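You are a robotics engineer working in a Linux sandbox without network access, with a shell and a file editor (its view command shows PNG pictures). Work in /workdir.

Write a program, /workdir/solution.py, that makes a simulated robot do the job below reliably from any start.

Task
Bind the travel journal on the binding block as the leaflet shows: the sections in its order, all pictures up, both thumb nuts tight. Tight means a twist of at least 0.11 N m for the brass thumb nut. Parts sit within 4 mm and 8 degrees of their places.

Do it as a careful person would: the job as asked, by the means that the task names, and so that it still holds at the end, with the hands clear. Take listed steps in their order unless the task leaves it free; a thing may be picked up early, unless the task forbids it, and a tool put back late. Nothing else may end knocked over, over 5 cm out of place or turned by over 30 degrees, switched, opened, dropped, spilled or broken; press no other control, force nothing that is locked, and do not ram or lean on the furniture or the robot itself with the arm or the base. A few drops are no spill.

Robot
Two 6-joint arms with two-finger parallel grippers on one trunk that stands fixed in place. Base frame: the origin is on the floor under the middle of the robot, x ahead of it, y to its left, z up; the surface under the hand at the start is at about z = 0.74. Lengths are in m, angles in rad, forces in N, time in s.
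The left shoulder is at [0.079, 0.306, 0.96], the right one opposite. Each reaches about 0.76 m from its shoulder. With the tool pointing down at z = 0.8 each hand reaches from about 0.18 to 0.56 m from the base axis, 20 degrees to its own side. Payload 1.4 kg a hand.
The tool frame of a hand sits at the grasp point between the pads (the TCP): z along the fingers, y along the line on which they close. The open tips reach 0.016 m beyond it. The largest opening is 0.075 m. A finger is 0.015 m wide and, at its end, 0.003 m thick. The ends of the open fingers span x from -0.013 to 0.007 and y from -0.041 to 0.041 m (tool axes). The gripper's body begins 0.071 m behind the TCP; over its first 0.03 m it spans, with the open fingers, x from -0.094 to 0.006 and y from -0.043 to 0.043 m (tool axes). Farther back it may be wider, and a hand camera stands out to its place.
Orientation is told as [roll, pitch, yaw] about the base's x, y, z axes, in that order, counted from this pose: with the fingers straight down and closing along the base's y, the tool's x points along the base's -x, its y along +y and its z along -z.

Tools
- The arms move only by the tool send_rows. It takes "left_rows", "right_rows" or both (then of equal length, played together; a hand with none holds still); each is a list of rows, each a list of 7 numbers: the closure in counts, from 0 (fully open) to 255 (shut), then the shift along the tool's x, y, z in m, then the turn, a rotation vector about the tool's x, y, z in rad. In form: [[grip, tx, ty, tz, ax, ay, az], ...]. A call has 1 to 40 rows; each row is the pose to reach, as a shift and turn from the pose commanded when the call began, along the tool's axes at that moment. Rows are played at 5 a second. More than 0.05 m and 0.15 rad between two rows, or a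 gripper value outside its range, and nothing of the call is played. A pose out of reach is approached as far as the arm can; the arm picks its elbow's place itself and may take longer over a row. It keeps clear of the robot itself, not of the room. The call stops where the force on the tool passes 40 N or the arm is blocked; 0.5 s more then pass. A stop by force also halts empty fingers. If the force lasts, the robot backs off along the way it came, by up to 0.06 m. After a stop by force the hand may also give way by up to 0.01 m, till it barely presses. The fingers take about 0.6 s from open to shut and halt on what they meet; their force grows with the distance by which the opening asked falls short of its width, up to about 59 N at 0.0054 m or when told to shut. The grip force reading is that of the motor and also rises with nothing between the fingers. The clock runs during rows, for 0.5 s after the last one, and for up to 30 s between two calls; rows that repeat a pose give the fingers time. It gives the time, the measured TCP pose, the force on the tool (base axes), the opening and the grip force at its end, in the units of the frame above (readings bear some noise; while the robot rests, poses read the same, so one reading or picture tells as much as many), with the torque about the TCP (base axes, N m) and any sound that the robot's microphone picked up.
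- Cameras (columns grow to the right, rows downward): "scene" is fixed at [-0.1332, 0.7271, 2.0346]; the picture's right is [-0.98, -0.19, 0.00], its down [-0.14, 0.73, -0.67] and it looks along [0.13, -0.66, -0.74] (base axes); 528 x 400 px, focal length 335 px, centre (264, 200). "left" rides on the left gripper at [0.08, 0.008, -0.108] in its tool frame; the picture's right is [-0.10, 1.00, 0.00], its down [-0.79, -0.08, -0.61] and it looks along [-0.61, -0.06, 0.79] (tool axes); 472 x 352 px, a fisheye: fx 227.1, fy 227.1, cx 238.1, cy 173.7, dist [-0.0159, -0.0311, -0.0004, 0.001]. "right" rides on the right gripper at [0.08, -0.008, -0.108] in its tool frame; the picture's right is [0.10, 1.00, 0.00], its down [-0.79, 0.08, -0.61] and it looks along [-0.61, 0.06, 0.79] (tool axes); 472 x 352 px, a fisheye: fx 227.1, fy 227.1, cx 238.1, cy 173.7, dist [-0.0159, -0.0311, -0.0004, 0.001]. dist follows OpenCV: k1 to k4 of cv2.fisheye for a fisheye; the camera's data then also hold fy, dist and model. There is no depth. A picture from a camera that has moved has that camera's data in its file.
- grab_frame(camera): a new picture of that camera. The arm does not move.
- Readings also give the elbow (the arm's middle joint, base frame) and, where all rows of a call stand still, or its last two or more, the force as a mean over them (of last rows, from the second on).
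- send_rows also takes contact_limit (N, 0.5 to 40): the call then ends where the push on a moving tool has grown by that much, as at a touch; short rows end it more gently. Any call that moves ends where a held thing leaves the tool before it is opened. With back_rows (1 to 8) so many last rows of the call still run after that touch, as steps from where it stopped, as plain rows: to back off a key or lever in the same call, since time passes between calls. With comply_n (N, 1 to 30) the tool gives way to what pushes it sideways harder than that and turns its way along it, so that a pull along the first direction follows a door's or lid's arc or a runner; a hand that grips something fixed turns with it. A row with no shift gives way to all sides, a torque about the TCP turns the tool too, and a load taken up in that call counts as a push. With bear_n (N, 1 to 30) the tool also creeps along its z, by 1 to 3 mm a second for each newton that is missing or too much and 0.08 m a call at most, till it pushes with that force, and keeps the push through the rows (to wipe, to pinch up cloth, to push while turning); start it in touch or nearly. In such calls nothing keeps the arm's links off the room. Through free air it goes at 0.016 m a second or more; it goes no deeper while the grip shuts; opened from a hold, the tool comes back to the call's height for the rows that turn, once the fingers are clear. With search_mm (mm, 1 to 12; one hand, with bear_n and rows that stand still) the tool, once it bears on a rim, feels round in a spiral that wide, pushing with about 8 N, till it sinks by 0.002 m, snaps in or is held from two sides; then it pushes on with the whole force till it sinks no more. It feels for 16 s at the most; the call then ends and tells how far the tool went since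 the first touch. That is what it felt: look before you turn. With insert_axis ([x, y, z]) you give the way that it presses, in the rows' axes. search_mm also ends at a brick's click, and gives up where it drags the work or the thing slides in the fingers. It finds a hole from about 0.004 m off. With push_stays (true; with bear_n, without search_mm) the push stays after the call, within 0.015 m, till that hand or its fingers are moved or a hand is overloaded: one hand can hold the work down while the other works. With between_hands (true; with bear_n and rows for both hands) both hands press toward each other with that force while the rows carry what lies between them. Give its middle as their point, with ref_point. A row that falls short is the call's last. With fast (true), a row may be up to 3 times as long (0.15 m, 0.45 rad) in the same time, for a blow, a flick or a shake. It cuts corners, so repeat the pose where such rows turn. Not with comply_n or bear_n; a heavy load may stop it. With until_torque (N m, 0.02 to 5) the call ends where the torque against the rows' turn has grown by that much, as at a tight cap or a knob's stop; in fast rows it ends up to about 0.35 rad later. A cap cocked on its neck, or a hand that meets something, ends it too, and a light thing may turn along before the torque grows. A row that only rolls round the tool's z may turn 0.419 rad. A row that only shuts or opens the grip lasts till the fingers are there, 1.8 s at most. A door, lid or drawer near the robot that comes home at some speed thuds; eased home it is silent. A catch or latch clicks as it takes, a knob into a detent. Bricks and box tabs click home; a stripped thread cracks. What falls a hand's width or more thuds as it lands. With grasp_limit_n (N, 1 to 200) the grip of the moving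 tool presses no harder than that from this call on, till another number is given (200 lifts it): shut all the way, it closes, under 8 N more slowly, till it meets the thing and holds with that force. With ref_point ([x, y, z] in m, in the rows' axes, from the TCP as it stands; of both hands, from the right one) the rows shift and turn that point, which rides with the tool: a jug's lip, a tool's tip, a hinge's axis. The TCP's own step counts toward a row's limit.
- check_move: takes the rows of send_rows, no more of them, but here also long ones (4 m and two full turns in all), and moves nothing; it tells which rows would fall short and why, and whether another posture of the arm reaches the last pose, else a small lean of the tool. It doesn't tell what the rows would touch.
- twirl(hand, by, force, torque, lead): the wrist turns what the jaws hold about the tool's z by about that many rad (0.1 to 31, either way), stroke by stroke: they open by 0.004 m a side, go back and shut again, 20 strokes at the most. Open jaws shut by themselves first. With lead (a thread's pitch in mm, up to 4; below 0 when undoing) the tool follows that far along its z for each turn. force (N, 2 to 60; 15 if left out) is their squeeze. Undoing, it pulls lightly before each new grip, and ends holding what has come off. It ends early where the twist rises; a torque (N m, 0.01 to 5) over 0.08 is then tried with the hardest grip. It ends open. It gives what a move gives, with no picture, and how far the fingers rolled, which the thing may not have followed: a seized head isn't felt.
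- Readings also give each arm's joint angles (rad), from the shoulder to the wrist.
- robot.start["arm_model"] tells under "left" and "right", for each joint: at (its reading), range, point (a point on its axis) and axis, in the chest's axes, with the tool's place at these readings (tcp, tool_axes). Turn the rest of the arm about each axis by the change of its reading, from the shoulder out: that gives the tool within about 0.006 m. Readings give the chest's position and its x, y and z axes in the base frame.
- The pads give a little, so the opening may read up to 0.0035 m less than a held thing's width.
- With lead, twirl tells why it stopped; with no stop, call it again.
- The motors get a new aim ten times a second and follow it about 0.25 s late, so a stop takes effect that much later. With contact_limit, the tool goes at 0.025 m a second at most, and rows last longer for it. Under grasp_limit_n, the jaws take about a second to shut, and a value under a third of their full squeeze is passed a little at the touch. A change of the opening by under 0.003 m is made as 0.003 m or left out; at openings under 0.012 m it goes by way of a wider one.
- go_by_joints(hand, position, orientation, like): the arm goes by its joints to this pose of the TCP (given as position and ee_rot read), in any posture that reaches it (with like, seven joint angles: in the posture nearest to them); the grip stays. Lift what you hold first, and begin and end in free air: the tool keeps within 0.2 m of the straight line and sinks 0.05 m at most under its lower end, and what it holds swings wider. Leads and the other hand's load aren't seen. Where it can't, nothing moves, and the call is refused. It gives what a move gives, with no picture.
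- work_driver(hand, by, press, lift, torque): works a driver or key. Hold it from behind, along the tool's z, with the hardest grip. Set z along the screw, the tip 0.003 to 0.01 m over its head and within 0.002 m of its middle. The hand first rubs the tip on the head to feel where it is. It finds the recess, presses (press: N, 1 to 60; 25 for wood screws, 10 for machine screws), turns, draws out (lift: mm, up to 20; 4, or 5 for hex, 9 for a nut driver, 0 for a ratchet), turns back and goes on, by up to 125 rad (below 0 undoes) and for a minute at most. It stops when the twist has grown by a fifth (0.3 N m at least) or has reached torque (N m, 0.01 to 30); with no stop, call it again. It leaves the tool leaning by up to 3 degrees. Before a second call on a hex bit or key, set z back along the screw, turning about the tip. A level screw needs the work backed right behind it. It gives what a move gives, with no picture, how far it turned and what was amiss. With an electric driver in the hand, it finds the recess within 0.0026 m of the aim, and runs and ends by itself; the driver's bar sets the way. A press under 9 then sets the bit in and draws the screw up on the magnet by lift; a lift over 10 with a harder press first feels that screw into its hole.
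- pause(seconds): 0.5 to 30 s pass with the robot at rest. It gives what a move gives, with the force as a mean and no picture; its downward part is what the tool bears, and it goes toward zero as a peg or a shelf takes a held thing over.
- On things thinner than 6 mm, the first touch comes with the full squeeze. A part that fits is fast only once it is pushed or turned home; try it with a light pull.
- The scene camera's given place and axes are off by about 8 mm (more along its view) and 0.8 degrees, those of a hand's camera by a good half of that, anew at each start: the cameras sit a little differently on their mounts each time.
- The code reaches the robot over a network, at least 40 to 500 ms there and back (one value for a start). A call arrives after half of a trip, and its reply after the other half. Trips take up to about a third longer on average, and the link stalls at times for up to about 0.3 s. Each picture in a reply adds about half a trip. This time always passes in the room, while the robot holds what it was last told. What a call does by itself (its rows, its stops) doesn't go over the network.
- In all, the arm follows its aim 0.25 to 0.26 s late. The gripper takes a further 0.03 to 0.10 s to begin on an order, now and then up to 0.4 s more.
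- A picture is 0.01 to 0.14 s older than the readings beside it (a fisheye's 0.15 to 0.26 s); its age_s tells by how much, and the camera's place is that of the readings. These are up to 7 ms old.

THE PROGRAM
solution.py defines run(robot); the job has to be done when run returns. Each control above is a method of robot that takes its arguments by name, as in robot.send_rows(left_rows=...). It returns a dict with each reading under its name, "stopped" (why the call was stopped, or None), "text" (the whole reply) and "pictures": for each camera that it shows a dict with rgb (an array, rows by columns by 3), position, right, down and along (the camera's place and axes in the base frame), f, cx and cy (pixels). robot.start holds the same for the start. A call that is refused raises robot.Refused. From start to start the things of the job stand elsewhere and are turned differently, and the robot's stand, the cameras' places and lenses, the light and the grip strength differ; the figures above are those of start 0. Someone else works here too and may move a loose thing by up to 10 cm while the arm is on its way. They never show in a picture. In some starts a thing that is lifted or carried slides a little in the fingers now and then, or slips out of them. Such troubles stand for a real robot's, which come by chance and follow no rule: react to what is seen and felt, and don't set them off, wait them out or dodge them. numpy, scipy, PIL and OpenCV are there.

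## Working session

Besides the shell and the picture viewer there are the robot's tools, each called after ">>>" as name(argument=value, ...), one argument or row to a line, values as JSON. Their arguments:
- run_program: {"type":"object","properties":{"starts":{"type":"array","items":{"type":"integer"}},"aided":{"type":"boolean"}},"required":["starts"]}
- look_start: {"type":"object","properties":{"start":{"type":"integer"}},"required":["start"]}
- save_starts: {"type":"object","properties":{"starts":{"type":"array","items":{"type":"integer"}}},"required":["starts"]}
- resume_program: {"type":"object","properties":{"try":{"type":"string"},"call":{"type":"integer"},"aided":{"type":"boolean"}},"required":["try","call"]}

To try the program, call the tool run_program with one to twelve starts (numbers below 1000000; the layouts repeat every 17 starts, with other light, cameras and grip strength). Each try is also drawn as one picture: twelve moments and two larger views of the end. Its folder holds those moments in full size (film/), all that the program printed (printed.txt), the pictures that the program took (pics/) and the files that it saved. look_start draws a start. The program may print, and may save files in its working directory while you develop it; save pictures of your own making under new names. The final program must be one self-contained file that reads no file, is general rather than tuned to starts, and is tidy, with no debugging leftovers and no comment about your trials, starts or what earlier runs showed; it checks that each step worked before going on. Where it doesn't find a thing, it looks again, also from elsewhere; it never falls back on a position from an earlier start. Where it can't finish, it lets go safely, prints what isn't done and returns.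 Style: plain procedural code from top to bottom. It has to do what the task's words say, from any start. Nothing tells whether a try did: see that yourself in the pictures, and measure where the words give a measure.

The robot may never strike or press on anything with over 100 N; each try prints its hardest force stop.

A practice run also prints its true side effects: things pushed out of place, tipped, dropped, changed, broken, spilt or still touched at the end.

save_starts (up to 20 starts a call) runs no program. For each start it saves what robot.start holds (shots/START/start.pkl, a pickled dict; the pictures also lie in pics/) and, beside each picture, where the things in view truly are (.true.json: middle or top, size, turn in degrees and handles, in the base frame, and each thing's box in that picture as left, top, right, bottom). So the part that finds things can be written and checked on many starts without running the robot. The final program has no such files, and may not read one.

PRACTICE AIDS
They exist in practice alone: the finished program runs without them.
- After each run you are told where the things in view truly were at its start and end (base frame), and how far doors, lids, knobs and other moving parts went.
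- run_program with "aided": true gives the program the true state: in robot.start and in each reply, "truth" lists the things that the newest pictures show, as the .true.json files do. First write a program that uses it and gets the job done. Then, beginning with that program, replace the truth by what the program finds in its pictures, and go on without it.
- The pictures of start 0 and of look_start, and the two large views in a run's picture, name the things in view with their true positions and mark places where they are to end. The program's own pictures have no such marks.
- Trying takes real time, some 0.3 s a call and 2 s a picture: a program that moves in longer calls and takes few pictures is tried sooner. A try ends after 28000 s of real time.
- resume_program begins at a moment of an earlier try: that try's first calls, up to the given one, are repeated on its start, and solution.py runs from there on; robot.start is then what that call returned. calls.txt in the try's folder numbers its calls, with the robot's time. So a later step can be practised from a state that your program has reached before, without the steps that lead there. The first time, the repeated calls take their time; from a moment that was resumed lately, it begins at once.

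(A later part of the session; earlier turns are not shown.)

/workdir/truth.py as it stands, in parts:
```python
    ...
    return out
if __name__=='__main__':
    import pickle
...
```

View /workdir/v/scenes0.png

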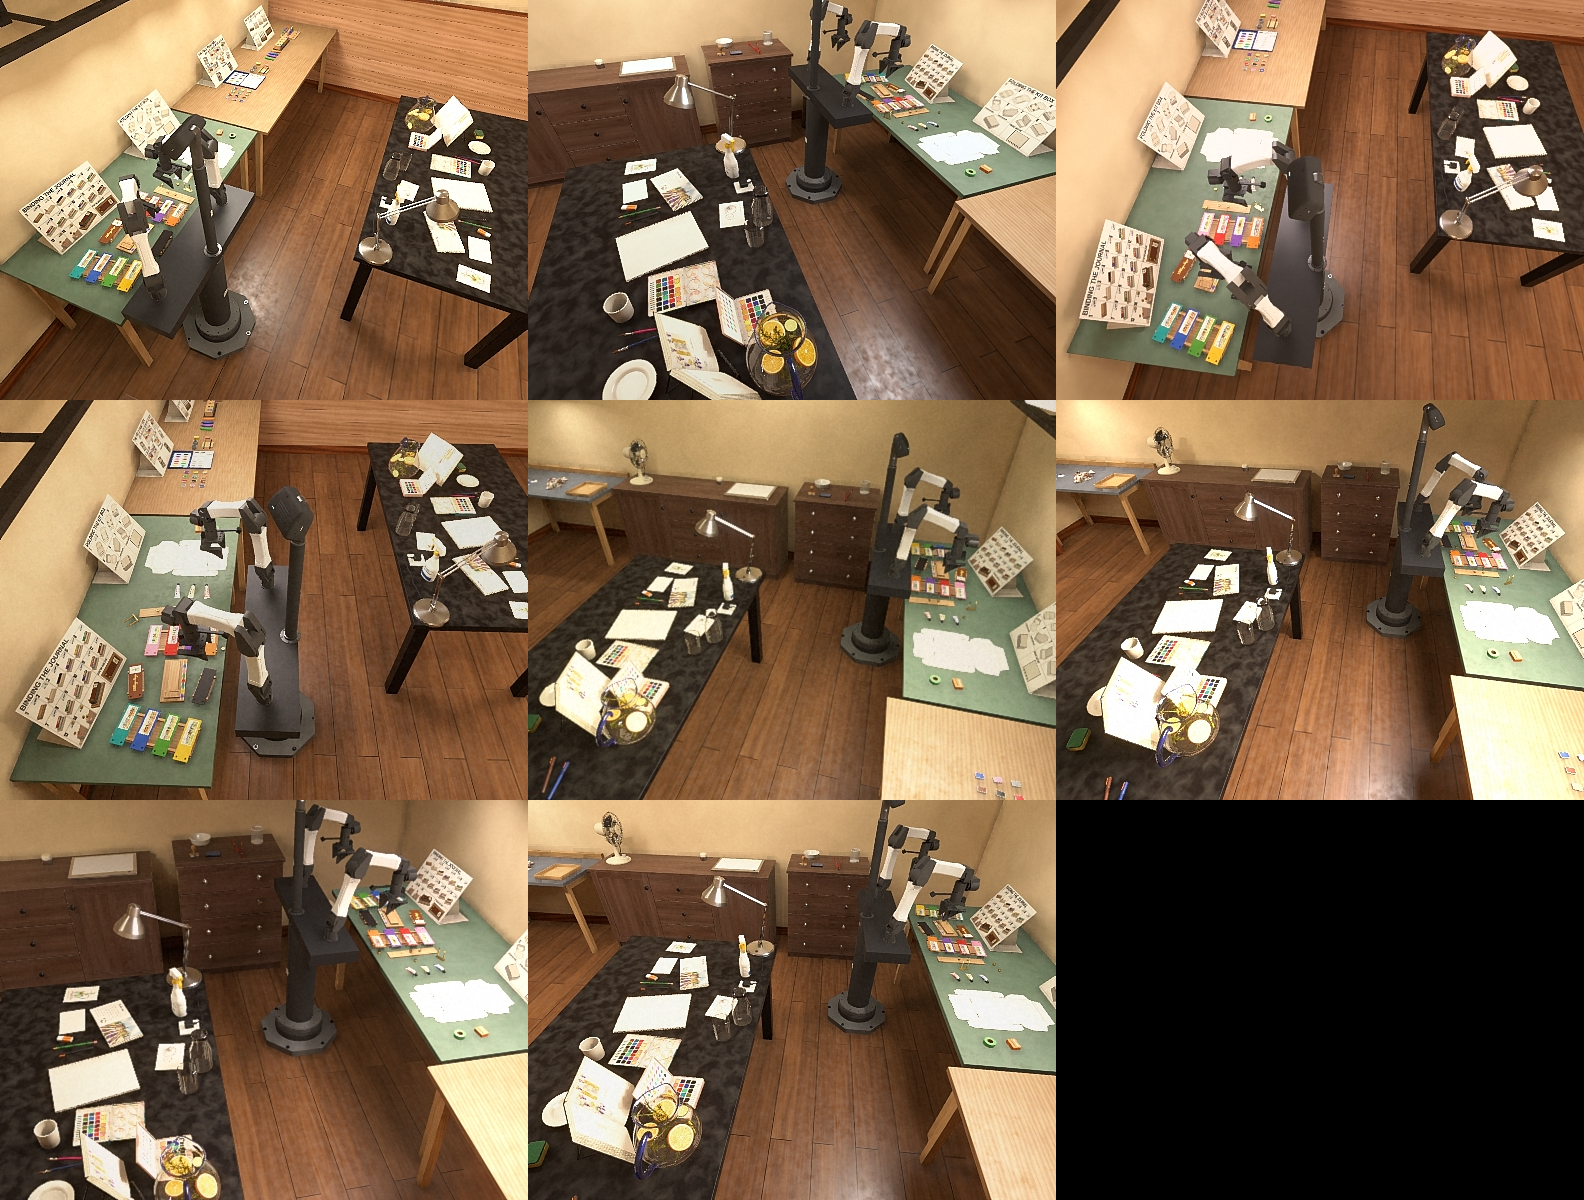

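```bash
cd /workdir; cat > solution.py <<'E'
import numpy as np, cv2, pickle, os, time
from scipy.spatial.transform import Rotation as Rot
R0=np.diag([-1.,1,-1])
def rpy(r,p,y): return Rot.from_euler('xyz',[r,p,y]).as_matrix()@R0
CMD={}
def pose(r,h): return np.array(r[h+'_position']), rpy(*r[h+'_ee_rot'])
def move(robot,h,p,R,grip=0,step=0.03,hold=2,**kw):
    p0,Rc=CMD[h]
    d=Rc.T@(np.array(p)-p0); w=Rot.from_matrix(Rc.T@R).as_rotvec()
    n=int(max(1,np.ceil(np.linalg.norm(d)/step),np.ceil(np.linalg.norm(w)/0.12)))
    rows=[[grip,*(d*k/n),*(w*k/n)] for k in range(1,n+1)]
    rows+= [rows[-1]]*hold
    r=robot.send_rows(**{h+'_rows':[[float(x) for x in q] for q in rows]},**kw)
    CMD[h]=(np.array(p,float),R)
    pm,Rm=pose(r,h)
    print(h,'t',r['time'],'err',np.round(pm-p,4),np.round(Rot.from_matrix(Rm@R.T).as_rotvec(),3),r['stopped'],list(r['pictures']))
    return r
def run(robot):
    print(os.getcwd(), os.listdir('.'))
    s=robot.start
    for h in ('left','right'): CMD[h]=pose(s,h)
    r=move(robot,'right',[0.55,-0.10,0.98],rpy(0,-0.6,0))
    print(r['text'])
    r=robot.grab_frame(camera='right'); print(r['text'], r.keys())
    for p,pit in (([0.68,-0.08,0.95],-0.6),([0.68,0.05,0.95],-0.6),([0.72,0.05,1.02],-0.6),([0.72,-0.08,1.02],-0.6),([0.68,-0.08,0.88],-0.6),([0.68,0.05,0.88],-0.6)):
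        r=move(robot,'right',p,rpy(0,pit,0))
        r=robot.grab_frame(camera='right')
    for p in ([0.56,0.0,0.86],[0.56,0.0,0.82],[0.56,-0.39,0.84],[0.70,-0.16,0.86]):
        r=move(robot,'right',p,rpy(0,0,0))
        r=robot.grab_frame(camera='right')
E
```

```text
(no output)
```

>>> run_program(
  starts=[0],
  aided=true,
)

```text
start 0: the program ran to its end; ended at 22 s after 22 calls; force stops 0; side effects: none; picture: runs/002_start0/film.png
truly, at the start (base frame, m): binding block middle [0.523, -0.023, 0.755], turned -92.0 degrees; brass post bar middle [0.682, -0.164, 0.77], turned 166.0 degrees; black back cover middle [0.375, -0.048, 0.756], turned -72.0 degrees; purple journal section middle [0.439, -0.26, 0.756], turned -90.0 degrees; yellow journal section middle [0.484, 0.186, 0.756], turned -81.0 degrees; teal journal section middle [0.745, 0.227, 0.756], turned -81.0 degrees; red journal section middle [0.527, -0.26, 0.756], turned -90.0 degrees; green journal section middle [0.571, 0.2, 0.756], turned -81.0 degrees; pink journal section middle [0.615, -0.259, 0.756], turned -90.0 degrees; blue journal section middle [0.658, 0.213, 0.756], turned -81.0 degrees; orange journal section middle [0.351, -0.26, 0.756], turned -90.0 degrees; brown front cover middle [0.644, -0.018, 0.756], turned -100.0 degrees; leather washer middle [0.485, -0.388, 0.758], turned 90.0 degrees; leather washer middle [0.535, -0.388, 0.758], turned 90.0 degrees; brass thumb nut middle [0.52, -0.454, 0.746], turned -93.0 degrees; brass thumb nut middle [0.338, -0.392, 0.746], turned -54.0 degrees
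truly, at the end (base frame, m): binding block middle [0.523, -0.023, 0.755], turned -92.0 degrees; brass post bar middle [0.682, -0.164, 0.77], turned 166.0 degrees; black back cover middle [0.375, -0.049, 0.756], turned -74.0 degrees; purple journal section middle [0.466, -0.447, 0.761], turned -64.0 degrees; yellow journal section middle [0.484, 0.186, 0.756], turned -81.0 degrees; teal journal section middle [0.745, 0.227, 0.756], turned -81.0 degrees; red journal section middle [0.544, -0.364, 0.756], turned -66.0 degrees; green journal section middle [0.571, 0.2, 0.756], turned -81.0 degrees; pink journal section middle [0.625, -0.329, 0.756], turned -64.0 degrees; blue journal section middle [0.658, 0.213, 0.756], turned -81.0 degrees; orange journal section middle [0.386, -0.441, 0.757], turned -64.0 degrees; brown front cover middle [0.644, -0.018, 0.756], turned -100.0 degrees; leather washer middle [0.519, -0.479, 0.764], turned 112.0 degrees; leather washer middle [0.571, -0.45, 0.765], turned 117.0 degrees; brass thumb nut middle [0.545, -0.503, 0.746], turned -118.0 degrees; brass thumb nut middle [0.354, -0.469, 0.746], turned -124.0 degrees
/workdir/runs/002_start0 ['.link', 'solution.py', 'printed.txt', 'pics']
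right t 3.0 err [-0.0066 -0.0035  0.0022] [-0.     0.014  0.009] None []
time: 3.0
left_position: [0.3016, 0.3928, 0.9598]
left_ee_rot: [0.004, 0.016, 0.012]
left_contact_force: [-0.1, 0.3, -0.2]
left_mean force: [-0.16, -0.46, -0.21]
left_ft_torque: [-0.03, 0.01, -0.01]
left_opening: 0.0751
left_gripper_force: 0.0
left_joint angles: [-0.311, 0.124, 0.0, 1.777, 1.255, 1.58, -0.3]
left_elbow: [0.1099, 0.3161, 1.2221]
right_position: [0.5434, -0.1035, 0.9822]
right_ee_rot: [0.0, -0.586, 0.009]
right_contact_force: [-3.3, -2.4, -1.1]
right_mean force: [-3.0, -1.72, -0.98]
right_ft_torque: [0.02, 0.04, 0.03]
right_opening: 0.0751
right_gripper_force: 0.0
right_joint angles: [0.429, 0.668, 0.0, 0.979, 0.949, 1.799, 0.356]
right_elbow: [0.2271, -0.2241, 1.167]
right joints allow a turn about the tool's z of: [1.745, -2.443]
chest position: [0.0001, 0.0001, 0.9599]
chest axes: [[1.0, 0.0, 0.0], [0.0, 1.0, 0.0], [0.0, 0.0, 1.0]]
taken dict_keys(['stopped', 'text', 'taken', 'truth', 'pictures'])
right t 4.1 err [-0.0825 -0.01    0.0224] [ 0.015 -0.023 -0.006] None []
right t 5.0 err [-0.0833 -0.1391  0.0309] [ 0.018 -0.035 -0.003] None []
right t 6.0 err [-0.1236 -0.1393 -0.0394] [ 0.018 -0.034 -0.003] None []
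right t 8.1 err [-0.1321 -0.1434 -0.072 ] [-0.012  0.056 -0.015] None []
right t 10.2 err [-0.1277 -0.1438 -0.054 ] [-0.004  0.013 -0.006] None []
right t 12.3 err [-0.1277 -0.1383 -0.0433] [ 0.013 -0.015  0.014] None []
right t 14.5 err [-0.1238 -0.1403 -0.0457] [-0.004 -0.026 -0.007] None []
right t 16.0 err [-0.1219 -0.1392 -0.0422] [-0.003 -0.021 -0.005] None []
right t 19.9 err [-0.1253 -0.1412 -0.045 ] [-0.005 -0.019 -0.01 ] None []
right t 22.3 err [-0.1487 -0.1877 -0.044 ] [ 0.004 -0.045  0.016] None []
```

```bash
cd /workdir; ls runs/002_start0 runs/002_start0/pics runs/002_start0/film; cat runs/002_start0/calls.txt | cut -c1-200; python3 -c "
import cv2,glob
fs=sorted(glob.glob('runs/002_start0/pics/*right.png'))
print(fs)
im=cv2.imread(fs[2]); cv2.imwrite('v/a.png',cv2.resize(im[::-1,::-1],None,fx=3,fy=3,interpolation=cv2.INTER_CUBIC))
"
```

```text
runs/002_start0:
calls.txt
film
film.png
pics
printed.txt
solution.py

runs/002_start0/film:
00_0s.png
01_0s.png
02_5s.png
03_5s.png
04_10s.png
05_10s.png
06_16s.png
07_16s.png
08_22s.png
09_22s.png
10_22s.png
11_22s.png

runs/002_start0/pics:
000_left.json
000_left.png
000_right.json
000_right.png
000_scene.json
000_scene.png
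002_right.json
002_right.png
004_right.json
004_right.png
007_right.json
007_right.png
009_right.json
009_right.png
011_right.json
011_right.png
014_right.json
014_right.png
016_right.json
016_right.png
018_right.json
018_right.png
021_right.json
021_right.png
023_right.json
023_right.png
026_right.json
026_right.png
1 3.0 s send_rows
2 3.1 s grab_frame
3 4.1 s send_rows
4 4.2 s grab_frame
5 5.0 s send_rows
6 5.1 s grab_frame
7 6.0 s send_rows
8 6.0 s grab_frame
9 8.1 s send_rows
10 8.2 s grab_frame
11 10.2 s send_rows
12 10.3 s grab_frame
13 12.3 s send_rows
14 12.4 s grab_frame
15 14.5 s send_rows
16 14.5 s grab_frame
17 16.0 s send_rows
18 16.1 s grab_frame
19 19.9 s send_rows
20 20.0 s grab_frame
21 22.3 s send_rows
22 22.4 s grab_frame
['runs/002_start0/pics/000_right.png', 'runs/002_start0/pics/002_right.png', 'runs/002_start0/pics/004_right.png', 'runs/002_start0/pics/007_right.png', 'runs/002_start0/pics/009_right.png', 'runs/002_start0/pics/011_right.png', 'runs/002_start0/pics/014_right.png', 'runs/002_start0/pics/016_right.png', 'runs/002_start0/pics/018_right.png', 'runs/002_start0/pics/021_right.png', 'runs/002_start0/pics/023_right.png', 'runs/002_start0/pics/026_right.png']
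```

View /workdir/v/a.png

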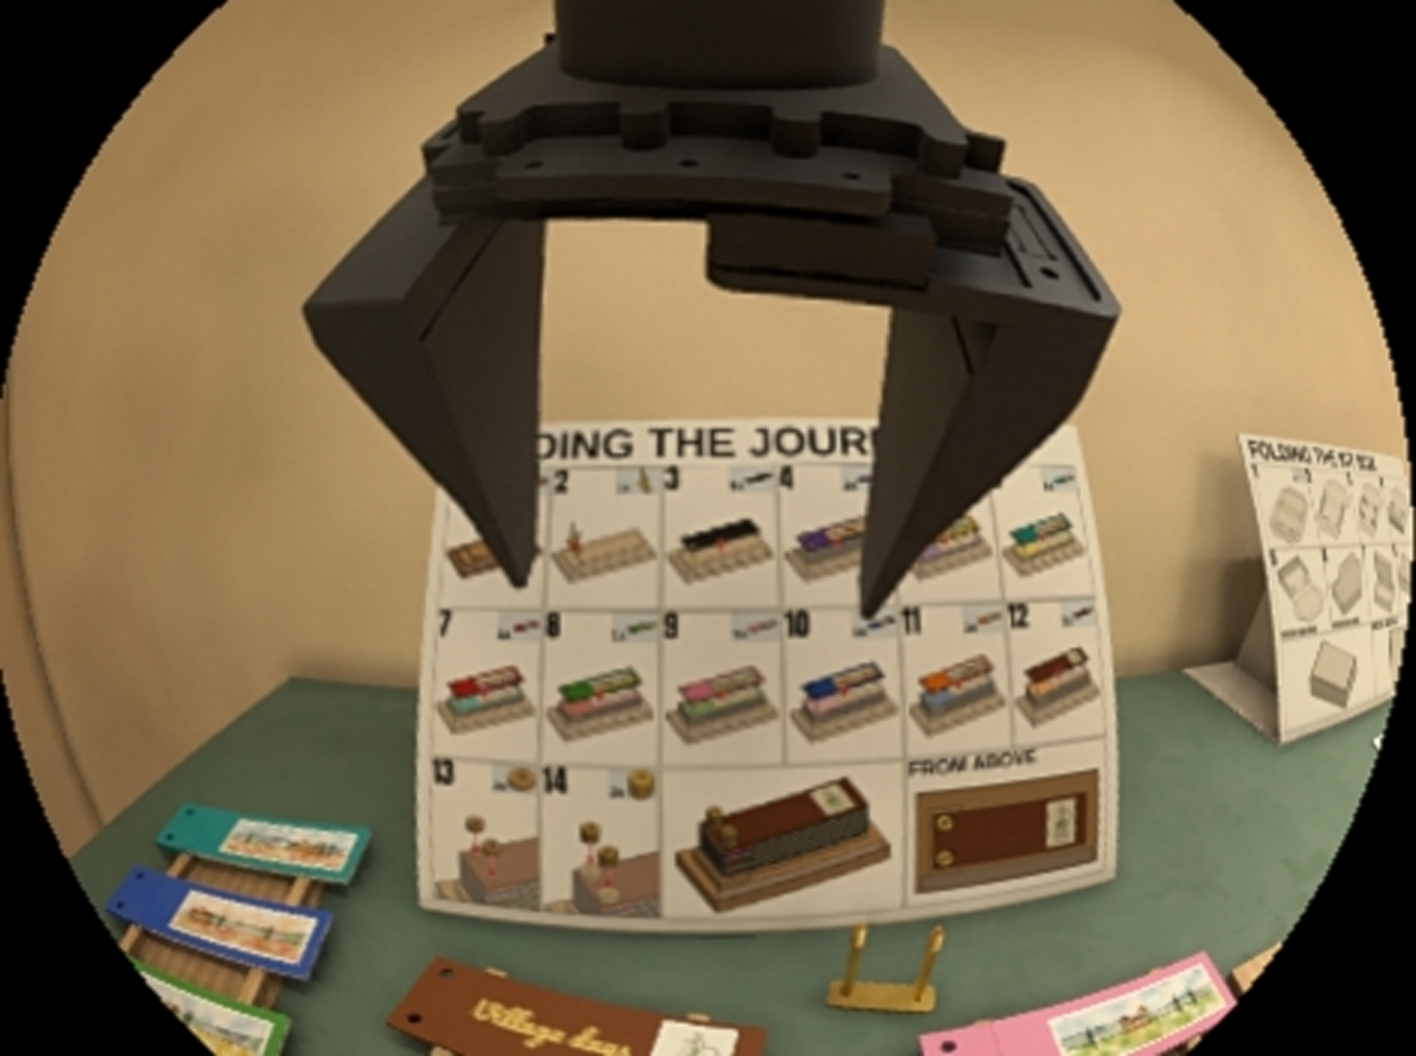

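```bash
cd /workdir; cat > mont.py <<'E'
import cv2,sys,numpy as np
def mont(fs,out,cols=2,sc=1.6,flip=True):
    ims=[]
    for f in fs:
        im=cv2.imread(f)
        if flip: im=np.ascontiguousarray(im[::-1,::-1])
        im=cv2.resize(im,None,fx=sc,fy=sc,interpolation=cv2.INTER_CUBIC)
        cv2.putText(im,'/'.join(f.split('/')[-3::2]),(5,18),0,0.55,(0,255,255),2)
        ims.append(im)
    h=max(i.shape[0] for i in ims); w=max(i.shape[1] for i in ims)
    ims=[cv2.copyMakeBorder(i,0,h-i.shape[0],0,w-i.shape[1],0) for i in ims]
    while len(ims)%cols: ims.append(np.zeros_like(ims[0]))
    cv2.imwrite(out,np.vstack([np.hstack(ims[i:i+cols]) for i in range(0,len(ims),cols)]))
if __name__=='__main__':
    mont(sys.argv[4:],sys.argv[1],int(sys.argv[2]),float(sys.argv[3]))
E
python3 mont.py v/a.png 2 1.7 runs/002_start0/pics/{014,016,018,021}_right.png
```

```text
(no output)
```

View /workdir/v/a.png

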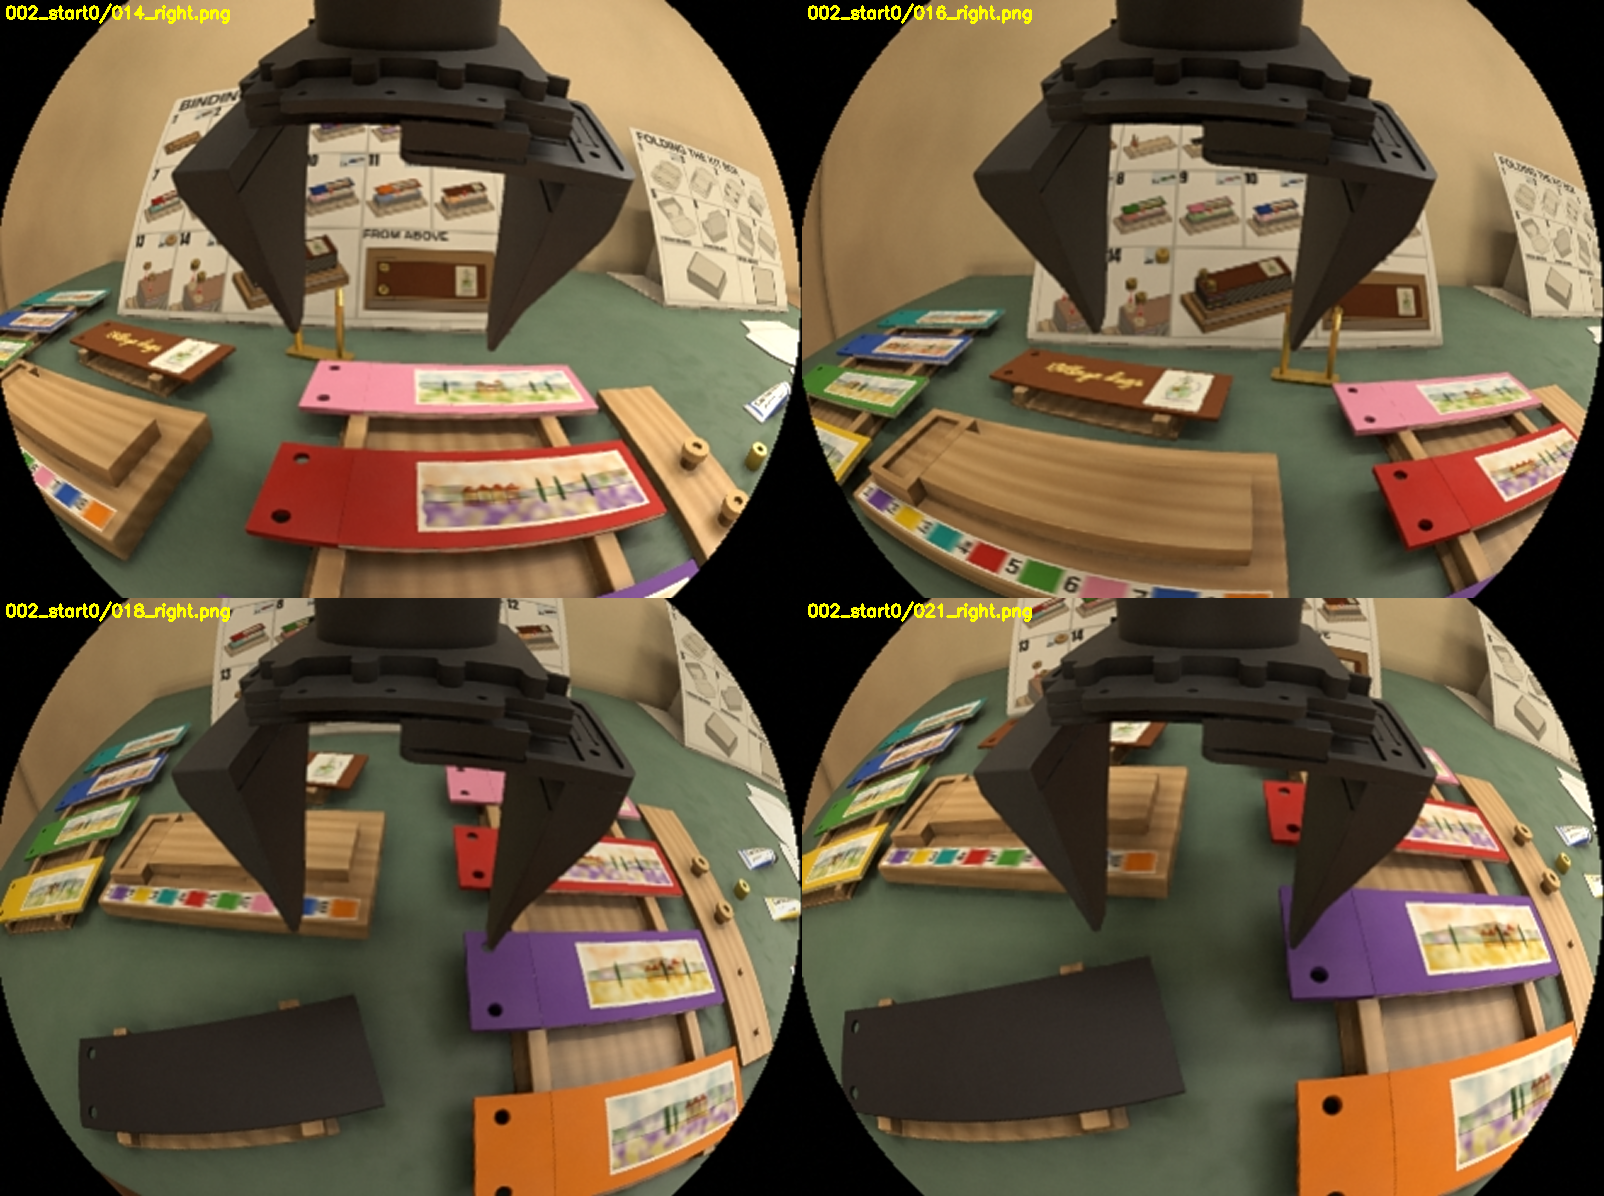

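```bash
cd /workdir; cat > kin.py <<'E'
import numpy as np, pickle
from scipy.spatial.transform import Rotation as Rot
R0=np.diag([-1.,1,-1])
def rpy(r,p,y): return Rot.from_euler('xyz',[r,p,y]).as_matrix()@R0
def rv(w):
    w=np.asarray(w,float); t=np.linalg.norm(w)
    if t<1e-12: return np.eye(3)
    k=w/t; K=np.array([[0,-k[2],k[1]],[k[2],0,-k[0]],[-k[1],k[0],0]])
    return np.eye(3)+np.sin(t)*K+(1-np.cos(t))*K@K
J=[0,1,3,4,5,6]
class Arm:
    def __init__(s,start,h):
        m=start['arm_model'][h]; c=np.array(start['chest position'])
        s.q0=np.array(m['at'])[J]; s.rng=np.array(m['range'])[J]
        s.pt=np.array(m['point'])[J]+c; s.ax=np.array(m['axis'])[J]; s.ax/=np.linalg.norm(s.ax,axis=1)[:,None]
        s.p=np.array(m['tcp'])+c; s.R=Rot.from_matrix(np.array(m['tool_axes']).T).as_matrix()
    def fk(s,q,jac=False):
        R=np.eye(3); t=np.zeros(3); A=[];P=[]
        for i in range(6):
            A.append(R@s.ax[i]); P.append(R@s.pt[i]+t)
            Ri=rv(s.ax[i]*(q[i]-s.q0[i])); t=R@(s.pt[i]-Ri@s.pt[i])+t; R=R@Ri
        p=R@s.p+t; Rt=R@s.R
        if not jac: return p,Rt
        A=np.array(A);P=np.array(P)
        return p,Rt,np.vstack([np.cross(A,p-P).T,A.T]),P
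    def ik(s,p,R,q=None,it=60):
        q=s.q0.copy() if q is None else np.array(q,float)
        for k in range(it):
            pp,RR,Jm,_=s.fk(q,True)
            e=np.r_[p-pp,0.2*Rot.from_matrix(R@RR.T).as_rotvec()]; Jm=Jm.copy(); Jm[3:]*=0.2
            if np.linalg.norm(e)<1e-5: break
            dq=np.linalg.solve(Jm.T@Jm+1e-5*np.eye(6),Jm.T@e)
            dq*=min(1,0.4/np.abs(dq).max())
            q=np.clip(q+dq,s.rng[:,0],s.rng[:,1])
        return q,np.linalg.norm(e)
if __name__=='__main__':
    st=pickle.load(open('shots/0/start.pkl','rb'))
    a=Arm(st,'left')
    print(a.fk(a.q0))
    for yaw in (0,90,-90):
      for pitch in (0,-10,-20,-30,-40,-50,-60):
        out=[]
        for z in (0.756,0.80,0.85):
            R=Rot.from_euler('y',pitch,degrees=True).as_matrix()@rpy(0,0,np.radians(yaw))
            ok=[]
            q=None
            for x in np.arange(0.1,0.85,0.005):
                q,e=a.ik(np.array([x,0.3,z]),R,q)
                if e<1e-4: ok.append(x); ql=q
            out.append((round(min(ok),3),round(max(ok),3)) if ok else None)
        print(yaw,pitch,[tuple(map(float,o)) if o else o for o in out],np.round(ql,2))
E
python3 kin.py
```

```text
(array([0.3018, 0.3929, 0.9596]), array([[-0.99980052, -0.01137149, -0.01641961],
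       [-0.01142889,  0.99992889,  0.00340614],
       [ 0.01637971,  0.00359312, -0.99985939]]))
0 0 [(0.115, 0.55), (0.1, 0.545), (0.1, 0.53)] [0.   1.17 0.53 1.44 1.57 0.  ]
0 -10 [(0.155, 0.59), (0.1, 0.585), (0.1, 0.575)] [0.   1.22 0.41 1.33 1.57 0.  ]
0 -20 [(0.2, 0.635), (0.15, 0.63), (0.1, 0.62)] [0.   1.28 0.31 1.2  1.57 0.  ]
0 -30 [(0.245, 0.675), (0.21, 0.67), (0.125, 0.66)] [0.   1.21 0.49 0.92 1.57 0.  ]
0 -40 [(0.29, 0.715), (0.27, 0.71), (0.175, 0.705)] [0.   1.29 0.41 0.75 1.57 0.  ]
0 -50 [(0.32, 0.75), (0.32, 0.75), (0.27, 0.745)] [0.   1.35 0.38 0.54 1.57 0.  ]
0 -60 [None, (0.355, 0.78), (0.34, 0.78)] [0.   1.45 0.3  0.35 1.57 0.  ]
90 0 [(0.15, 0.59), (0.1, 0.585), (0.1, 0.575)] [-0.09  1.22  0.44  1.48  1.57  1.49]
90 -10 [(0.19, 0.635), (0.14, 0.63), (0.1, 0.62)] [-0.08  1.28  0.32  1.37  1.56  1.49]
90 -20 [(0.235, 0.675), (0.205, 0.67), (0.1, 0.66)] [-0.08  1.23  0.47  1.09  1.54  1.49]
90 -30 [(0.28, 0.71), (0.1, 0.71), (0.1, 0.705)] [-0.08  1.35  0.31  0.97  1.53  1.5 ]
90 -40 [(0.1, 0.745), (0.1, 0.745), (0.1, 0.74)] [-0.08  1.31  0.48  0.66  1.52  1.51]
90 -50 [(0.12, 0.775), (0.12, 0.775), (0.12, 0.775)] [-0.07  1.4   0.41  0.46  1.51  1.52]
90 -60 [(0.135, 0.795), (0.135, 0.8), (0.135, 0.8)] [-0.07  1.45  0.45  0.2   1.51  1.53]
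-90 0 [(0.15, 0.59), (0.1, 0.585), (0.1, 0.575)] [ 0.09  1.21  0.45  1.48  1.57 -1.49]
-90 -10 [(0.19, 0.635), (0.14, 0.63), (0.1, 0.62)] [ 0.08  1.28  0.33  1.36  1.59 -1.49]
-90 -20 [(0.235, 0.675), (0.205, 0.67), (0.1, 0.66)] [ 0.08  1.23  0.47  1.09  1.6  -1.49]
-90 -30 [(0.28, 0.71), (0.1, 0.71), (0.1, 0.705)] [ 0.08  1.34  0.32  0.96  1.61 -1.5 ]
-90 -40 [(0.1, 0.745), (0.1, 0.745), (0.1, 0.74)] [ 0.08  1.31  0.48  0.66  1.62 -1.51]
-90 -50 [(0.1, 0.775), (0.1, 0.775), (0.1, 0.775)] [ 0.07  1.4   0.41  0.46  1.63 -1.52]
-90 -60 [(0.1, 0.795), (0.1, 0.8), (0.1, 0.8)] [ 0.07  1.45  0.45  0.2   1.63 -1.53]
```

>>> look_start(
  start=11,
)

```text
time: 0.0
left_position: [0.2646, 0.063, 1.0003]
left_ee_rot: [-0.005, 0.002, -0.01]
left_contact_force: [-0.6, 0.6, -0.2]
left_ft_torque: [-0.01, -0.02, 0.03]
left_opening: 0.0752
left_gripper_force: 0.0
left_joint angles: [0.761, 0.279, 0.0, 1.426, 1.435, 1.567, 0.75]
left_elbow: [0.127, 0.236, 1.2141]
right_position: [0.2977, -0.1494, 0.9898]
right_ee_rot: [0.008, 0.002, 0.005]
right_contact_force: [-0.6, -0.3, 1.0]
right_ft_torque: [-0.02, 0.01, 0.01]
right_opening: 0.0752
right_gripper_force: 0.1
right_joint angles: [0.487, 0.18, 0.0, 1.59, 1.37, 1.562, 0.48]
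right_elbow: [0.119, -0.269, 1.22]
chest position: [-0.0, 0.0001, 0.96]
chest axes: [[1.0, 0.0, 0.0], [0.0, 1.0, 0.0], [0.0, 0.0, 1.0]]
pictures: runs/003_start11/pics/000_scene.png, runs/003_start11/pics/000_right.png, runs/003_start11/pics/000_left.png
```

```bash
cd /workdir; python3 mont.py v/a.png 2 1.7 shots/11/pics/000_{left,right}.png shots/{4,1}/pics/000_right.png
```

```text
(no output)
```

View /workdir/v/a.png

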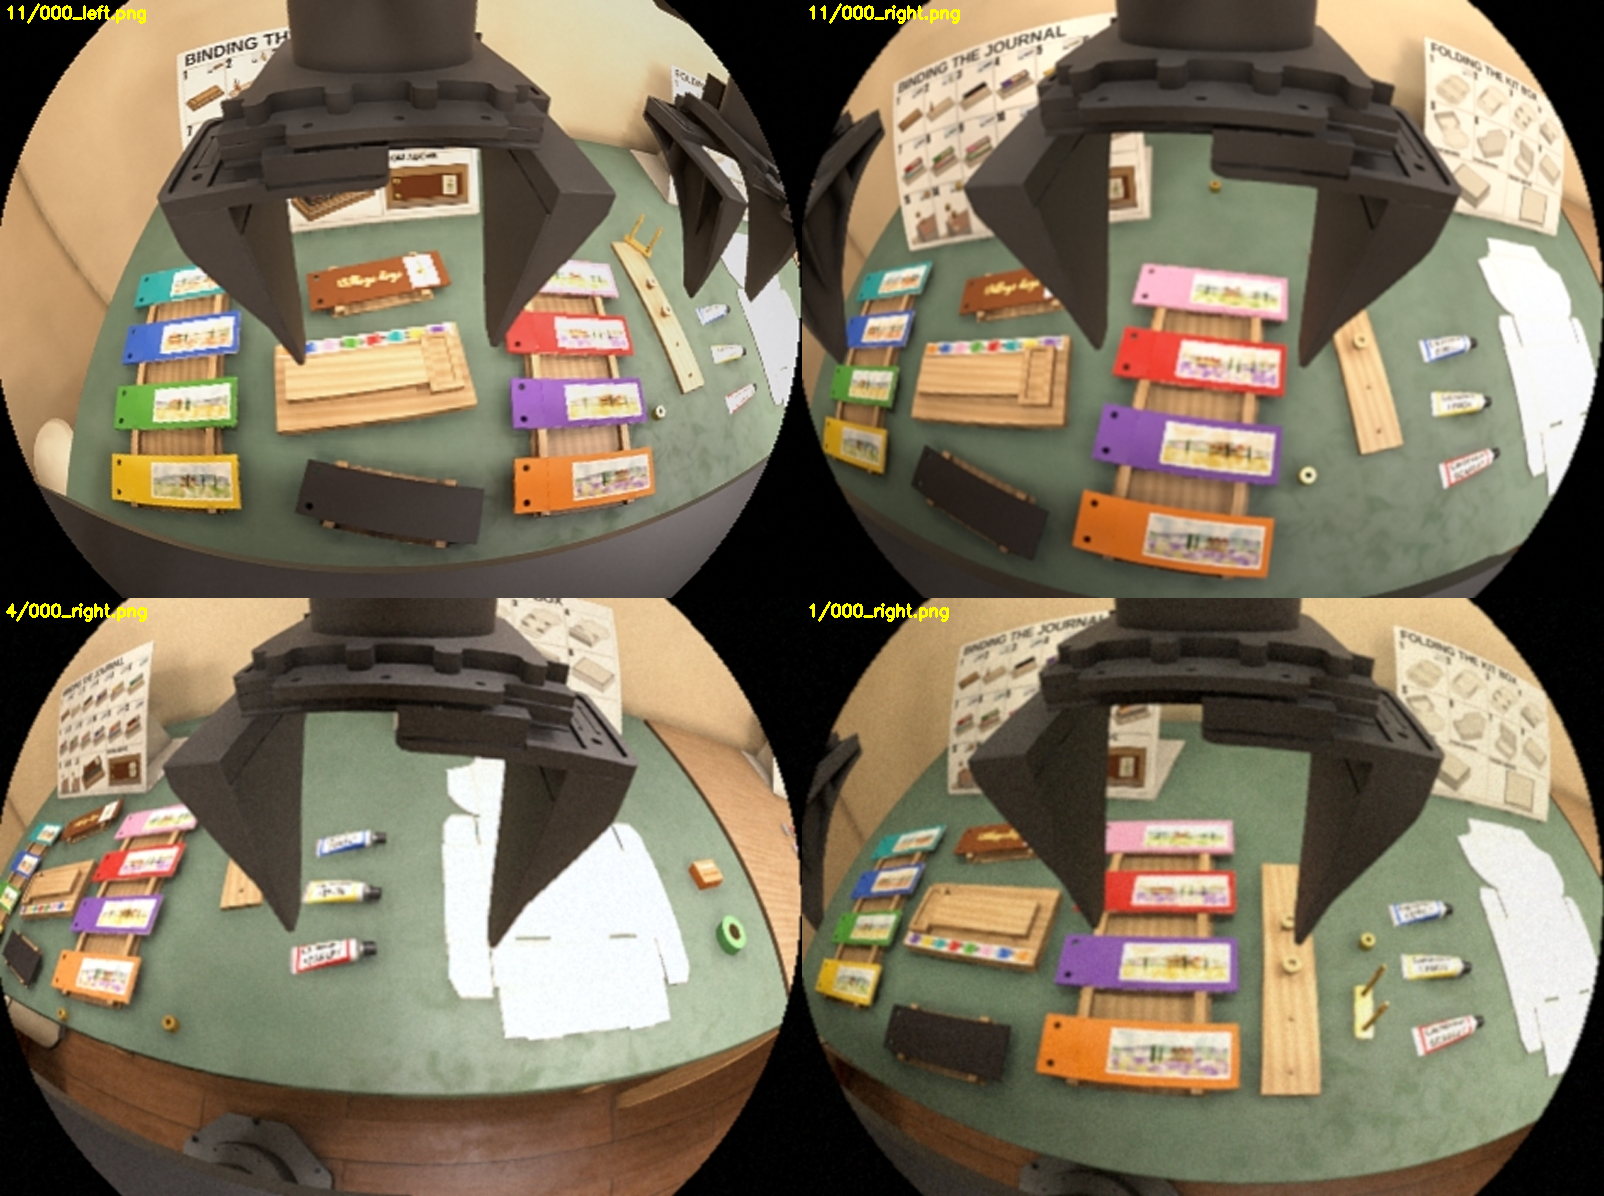

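View /workdir/runs/003_start11/pics/000_left.png

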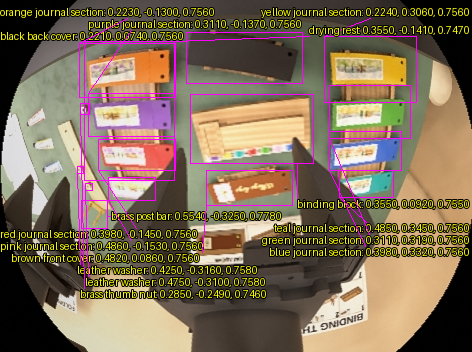

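```bash
cd /workdir; cat > dev.py <<'E'
import numpy as np, pickle
from kin import *
class Log:
    def __init__(s,robot):
        s.r=robot; s.start=robot.start; s.Refused=robot.Refused; s.log=[('start',{},robot.start)]
    def __getattr__(s,n):
        f=getattr(s.r,n)
        def g(**k):
            r=f(**k); s.log.append((n,k,r)); return r
        return g
    def note(s,n,**k): s.log.append((n,k,None))
    def save(s): pickle.dump(s.log,open('log.pkl','wb'))
def pose(r,h): return np.array(r[h+'_position']), rpy(*r[h+'_ee_rot'])
CMD={};ARM={};Q={}
def init(robot):
    for h in ('left','right'):
        CMD[h]=pose(robot.start,h); ARM[h]=Arm(robot.start,h); Q[h]=np.array(robot.start[h+'_joint angles'])[J]
def move(robot,h,p,R,grip=0,step=0.03,hold=2,verbose=True,**kw):
    p=np.array(p,float)
    q,e=ARM[h].ik(p,R,Q[h])
    if e>1e-4 or q[2]<0.3: print('UNREACHABLE',p,e,q); return None
    Q[h]=q
    p0,Rc=CMD[h]
    d=Rc.T@(p-p0); w=Rot.from_matrix(Rc.T@R).as_rotvec()
    n=int(max(1,np.ceil(np.linalg.norm(d)/step),np.ceil(np.linalg.norm(w)/0.12)))
    rows=[[grip,*(d*k/n),*(w*k/n)] for k in range(1,n+1)]
    rows+= [rows[-1]]*hold
    r=robot.send_rows(**{h+'_rows':[[float(x) for x in q] for q in rows]},**kw)
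    CMD[h]=(p,R); robot.note('cmd',h=h,p=p,R=R,q=q)
    pm,Rm=pose(r,h)
    qm,_=ARM[h].ik(pm,Rm,q)
    if verbose: print(h,'t',r['time'],'err mm',np.round((pm-p)*1e3,1),'dq mrad',np.round((qm-q)*1e3,1),'F',r.get(h+'_mean force'),r['stopped'] or '')
    return r
E
cat > solution.py <<'E'
import sys; sys.path.insert(0,'/workdir')
from dev import *
import time
def run(robot):
    robot=Log(robot); init(robot); t0=time.time()
    np.set_printoptions(linewidth=200,suppress=True)
    h='right'
    p=np.array([0.45,-0.2,0.85]); R=rpy(0,0,np.pi/2)
    move(robot,h,p,R)
    r=robot.pause(seconds=2); print(r['right_position'])
    for ax in range(3):
        print('axis',ax)
        for s in (2,4,6,8,10,12,10,8,6,4,2,0,-2,-4,-2,0):
            d=np.zeros(3); d[ax]=s*1e-3
            move(robot,h,p+d,R)
    print('real',time.time()-t0)
    for p,e in [([0.45,-0.25,0.90],(0,0,0)),([0.5,-0.25,0.85],(0,0,0)),([0.40,-0.25,0.82],(0,0,0)),([0.44,-0.26,0.82],(0,0,1.57)),([0.53,-0.26,0.82],(0,0,1.57)),([0.53,-0.26,0.82],(0,0,0)),([0.53,-0.26,0.82],(0,0,-1.57)),([0.44,-0.26,0.82],(0,0,-1.57)),([0.35,-0.26,0.82],(0,0,-1.57)),([0.35,-0.26,0.88],(0,0,-1.57)),([0.44,-0.20,0.86],(0.4,0,-1.57)),([0.44,-0.26,0.86],(-0.4,0,-1.57)),([0.44,-0.26,0.86],(0,0.4,-1.57)),([0.44,-0.26,0.86],(0,-0.4,-1.57)),([0.44,-0.26,0.86],(0,0,-0.8)),([0.6,-0.26,0.86],(0,-0.4,0)),([0.45,-0.1,0.86],(0,0,0.4)),([0.45,-0.05,0.83],(0,0,1.57)),([0.45,-0.0,0.83],(0,-0.3,0.6))]:
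        if move(robot,h,p,rpy(*e)): robot.grab_frame(camera=h)
    print('real',time.time()-t0)
    for p,e in [([0.51,-0.39,0.84],(0,0,0)),([0.50,-0.39,0.79],(0,0,0)),([0.53,-0.45,0.78],(0,-0.3,0)),([0.53,-0.45,0.78],(0,-0.55,0)),([0.55,-0.39,0.80],(0,-0.6,0)),([0.63,-0.19,0.84],(0,-0.5,0.2)),([0.66,-0.17,0.82],(0,-0.7,0.2))]:
        if move(robot,h,p,rpy(*e)): robot.grab_frame(camera=h)
    move(robot,h,[0.35,-0.3,0.95],rpy(0,0,0))
    h='left'
    for p,e in [([0.45,0.2,0.9],(0,0,0)),([0.53,0.08,0.84],(0,-0.3,-0.3)),([0.56,0.06,0.81],(0,-0.4,-0.5)),([0.52,0.05,0.82],(0.3,0,-1.57))]:
        if move(robot,h,p,rpy(*e)): robot.grab_frame(camera=h)
    robot.save()
E
```

```text
(no output)
```

>>> run_program(
  starts=[0],
  aided=true,
)

```text
start 0: the program ran to its end; ended at 140 s after 109 calls; force stops 0; side effects: none; picture: runs/004_start0/film.png
truly, at the start (base frame, m): binding block middle [0.523, -0.023, 0.755], turned -92.0 degrees; brass post bar middle [0.682, -0.164, 0.77], turned 166.0 degrees; black back cover middle [0.375, -0.048, 0.756], turned -72.0 degrees; purple journal section middle [0.439, -0.26, 0.756], turned -90.0 degrees; yellow journal section middle [0.484, 0.186, 0.756], turned -81.0 degrees; teal journal section middle [0.745, 0.227, 0.756], turned -81.0 degrees; red journal section middle [0.527, -0.26, 0.756], turned -90.0 degrees; green journal section middle [0.571, 0.2, 0.756], turned -81.0 degrees; pink journal section middle [0.615, -0.259, 0.756], turned -90.0 degrees; blue journal section middle [0.658, 0.213, 0.756], turned -81.0 degrees; orange journal section middle [0.351, -0.26, 0.756], turned -90.0 degrees; brown front cover middle [0.644, -0.018, 0.756], turned -100.0 degrees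; leather washer middle [0.485, -0.388, 0.758], turned 90.0 degrees; leather washer middle [0.535, -0.388, 0.758], turned 90.0 degrees; brass thumb nut middle [0.52, -0.454, 0.746], turned -93.0 degrees; brass thumb nut middle [0.338, -0.392, 0.746], turned -54.0 degrees
truly, at the end (base frame, m): binding block middle [0.523, -0.023, 0.755], turned -92.0 degrees; brass post bar middle [0.682, -0.164, 0.77], turned 166.0 degrees; black back cover middle [0.375, -0.048, 0.756], turned -72.0 degrees; purple journal section middle [0.439, -0.26, 0.756], turned -90.0 degrees; yellow journal section middle [0.484, 0.186, 0.756], turned -81.0 degrees; teal journal section middle [0.745, 0.227, 0.756], turned -81.0 degrees; red journal section middle [0.527, -0.26, 0.756], turned -90.0 degrees; green journal section middle [0.571, 0.2, 0.756], turned -81.0 degrees; pink journal section middle [0.615, -0.259, 0.756], turned -90.0 degrees; blue journal section middle [0.658, 0.213, 0.756], turned -81.0 degrees; orange journal section middle [0.351, -0.26, 0.756], turned -90.0 degrees; brown front cover middle [0.644, -0.018, 0.756], turned -100.0 degrees; leather washer middle [0.536, -0.384, 0.758], turned 91.0 degrees; brass thumb nut middle [0.52, -0.454, 0.746], turned -93.0 degrees; brass thumb nut middle [0.338, -0.392, 0.746], turned -54.0 degrees; drying rest middle [0.644, -0.018, 0.747], turned -100.0 degrees
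.81, 0.77, -0.34] 
right t 89.1 err mm [-0.8  2.  -3.1] dq mrad [  5.3  22.3 -14.   12.7  -2.7   2.3] F [1.25, 0.55, -0.57] 
right t 90.9 err mm [-3.5  1.5 -7. ] dq mrad [ 3.5 17.6 10.5 -7.1 -2.7  0.4] F [0.05, 0.15, -1.05] 
right t 92.8 err mm [1.4 1.3 7.5] dq mrad [ -0.5 -13.9 -12.6  17.4  -7.   -7.3] F [0.32, -0.1, 0.59] 
UNREACHABLE [ 0.44 -0.26  0.86] 0.005354825308506702 [-0.00909138  0.89104717  1.09756362  1.53589     1.57474436  1.56165556]
right t 94.9 err mm [-1.6 -1.2  1.6] dq mrad [  1.3 -18.4  15.3  -7.5  14.5   8.8] F [-2.23, 0.4, 0.13] 
right t 97.5 err mm [-2.   1.5 -1.5] dq mrad [ -1.2  -4.4  11.9  -8.6 -13.   -7.1] F [-1.21, -0.47, -0.52] 
right t 100.2 err mm [-0.4  0.4  3.1] dq mrad [  5.  -18.7  14.4  -8.6  11.2  12.9] F [-2.36, -0.21, -0.2] 
right t 103.0 err mm [-4.6 -3.5  7. ] dq mrad [ -2.6 -27.3  22.2   8.2  13.2  10.6] F [-4.17, -0.78, 0.07] 
right t 105.7 err mm [-0.6 -0.7 -0.5] dq mrad [ 1.5 -4.1  9.6 -5.2  4.  -7.5] F [-2.18, -0.77, -0.43] 
right t 108.8 err mm [ 3.6  0.6 12.5] dq mrad [ -2.6 -16.4 -20.6  16.5   4.5  10.4] F [0.18, -0.31, 1.02] 
right t 111.8 err mm [ -1.8  -3.1 -12.5] dq mrad [-4.8 31.3 -8.9  7.3 -8.  -8. ] F [2.82, 2.27, -0.43] 
real 61.87861704826355
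right t 115.7 err mm [0.5 0.2 7.4] dq mrad [ -1.7 -21.2   8.8  -1.   -4.4   7.4] F [-4.07, 0.38, -0.5] 
right t 117.2 err mm [2.7 1.1 9.2] dq mrad [  1.2 -13.7 -13.2  15.4  -4.1   8.2] F [-0.04, 0.11, 0.74] 
right t 119.0 err mm [ -5.3  -0.3 -10.5] dq mrad [ -1.   28.  -11.9  15.3  10.7   7.9] F [3.2, -1.0, -1.02] 
right t 120.7 err mm [ -3.9   2.9 -11.2] dq mrad [  7.7  27.6 -11.5  16.5  14.9   2.9] F [2.53, -0.51, -0.6] 
right t 122.5 err mm [ -2.2   1.8 -10.9] dq mrad [  0.4  31.4 -18.9  18.9  -9.4 -10.8] F [2.58, -0.5, -0.48] 
right t 125.2 err mm [2.1 2.3 9.1] dq mrad [  1.9 -17.7   4.1  -6.3  -6.7  -7.8] F [-4.35, -0.7, -0.55] 
right t 126.7 err mm [ 0.2 -0.2  1.2] dq mrad [ -2.3   3.1 -12.8  13.7  -9.3  -8.6] F [1.6, -0.11, 0.08] 
right t 130.4 err mm [ 4.9  2.  -2.2] dq mrad [  5.   15.8 -11.8  -8.    0.   12. ] F [1.9, 0.33, 0.61] 
left t 133.2 err mm [-1.7  1.   4. ] dq mrad [ -0.6 -18.1  13.4  -2.5  -0.4  -9.6] F [-2.62, 0.8, -0.69] 
left t 135.6 err mm [-4.6  0.   6.8] dq mrad [  0.1 -20.4  10.4  15.9  -7.8  13.8] F [-3.15, 1.32, -0.36] 
left t 137.2 err mm [-3.1  4.8  5.8] dq mrad [ -3.  -25.7  24.8   7.4  10.9  10.9] F [-3.5, 1.77, 0.17] 
left t 140.3 err mm [ -1.9   0.1 -13.8] dq mrad [ -2.5  36.3 -19.8   6.7 -12.6  13. ] F [3.37, -2.18, -0.6]
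```

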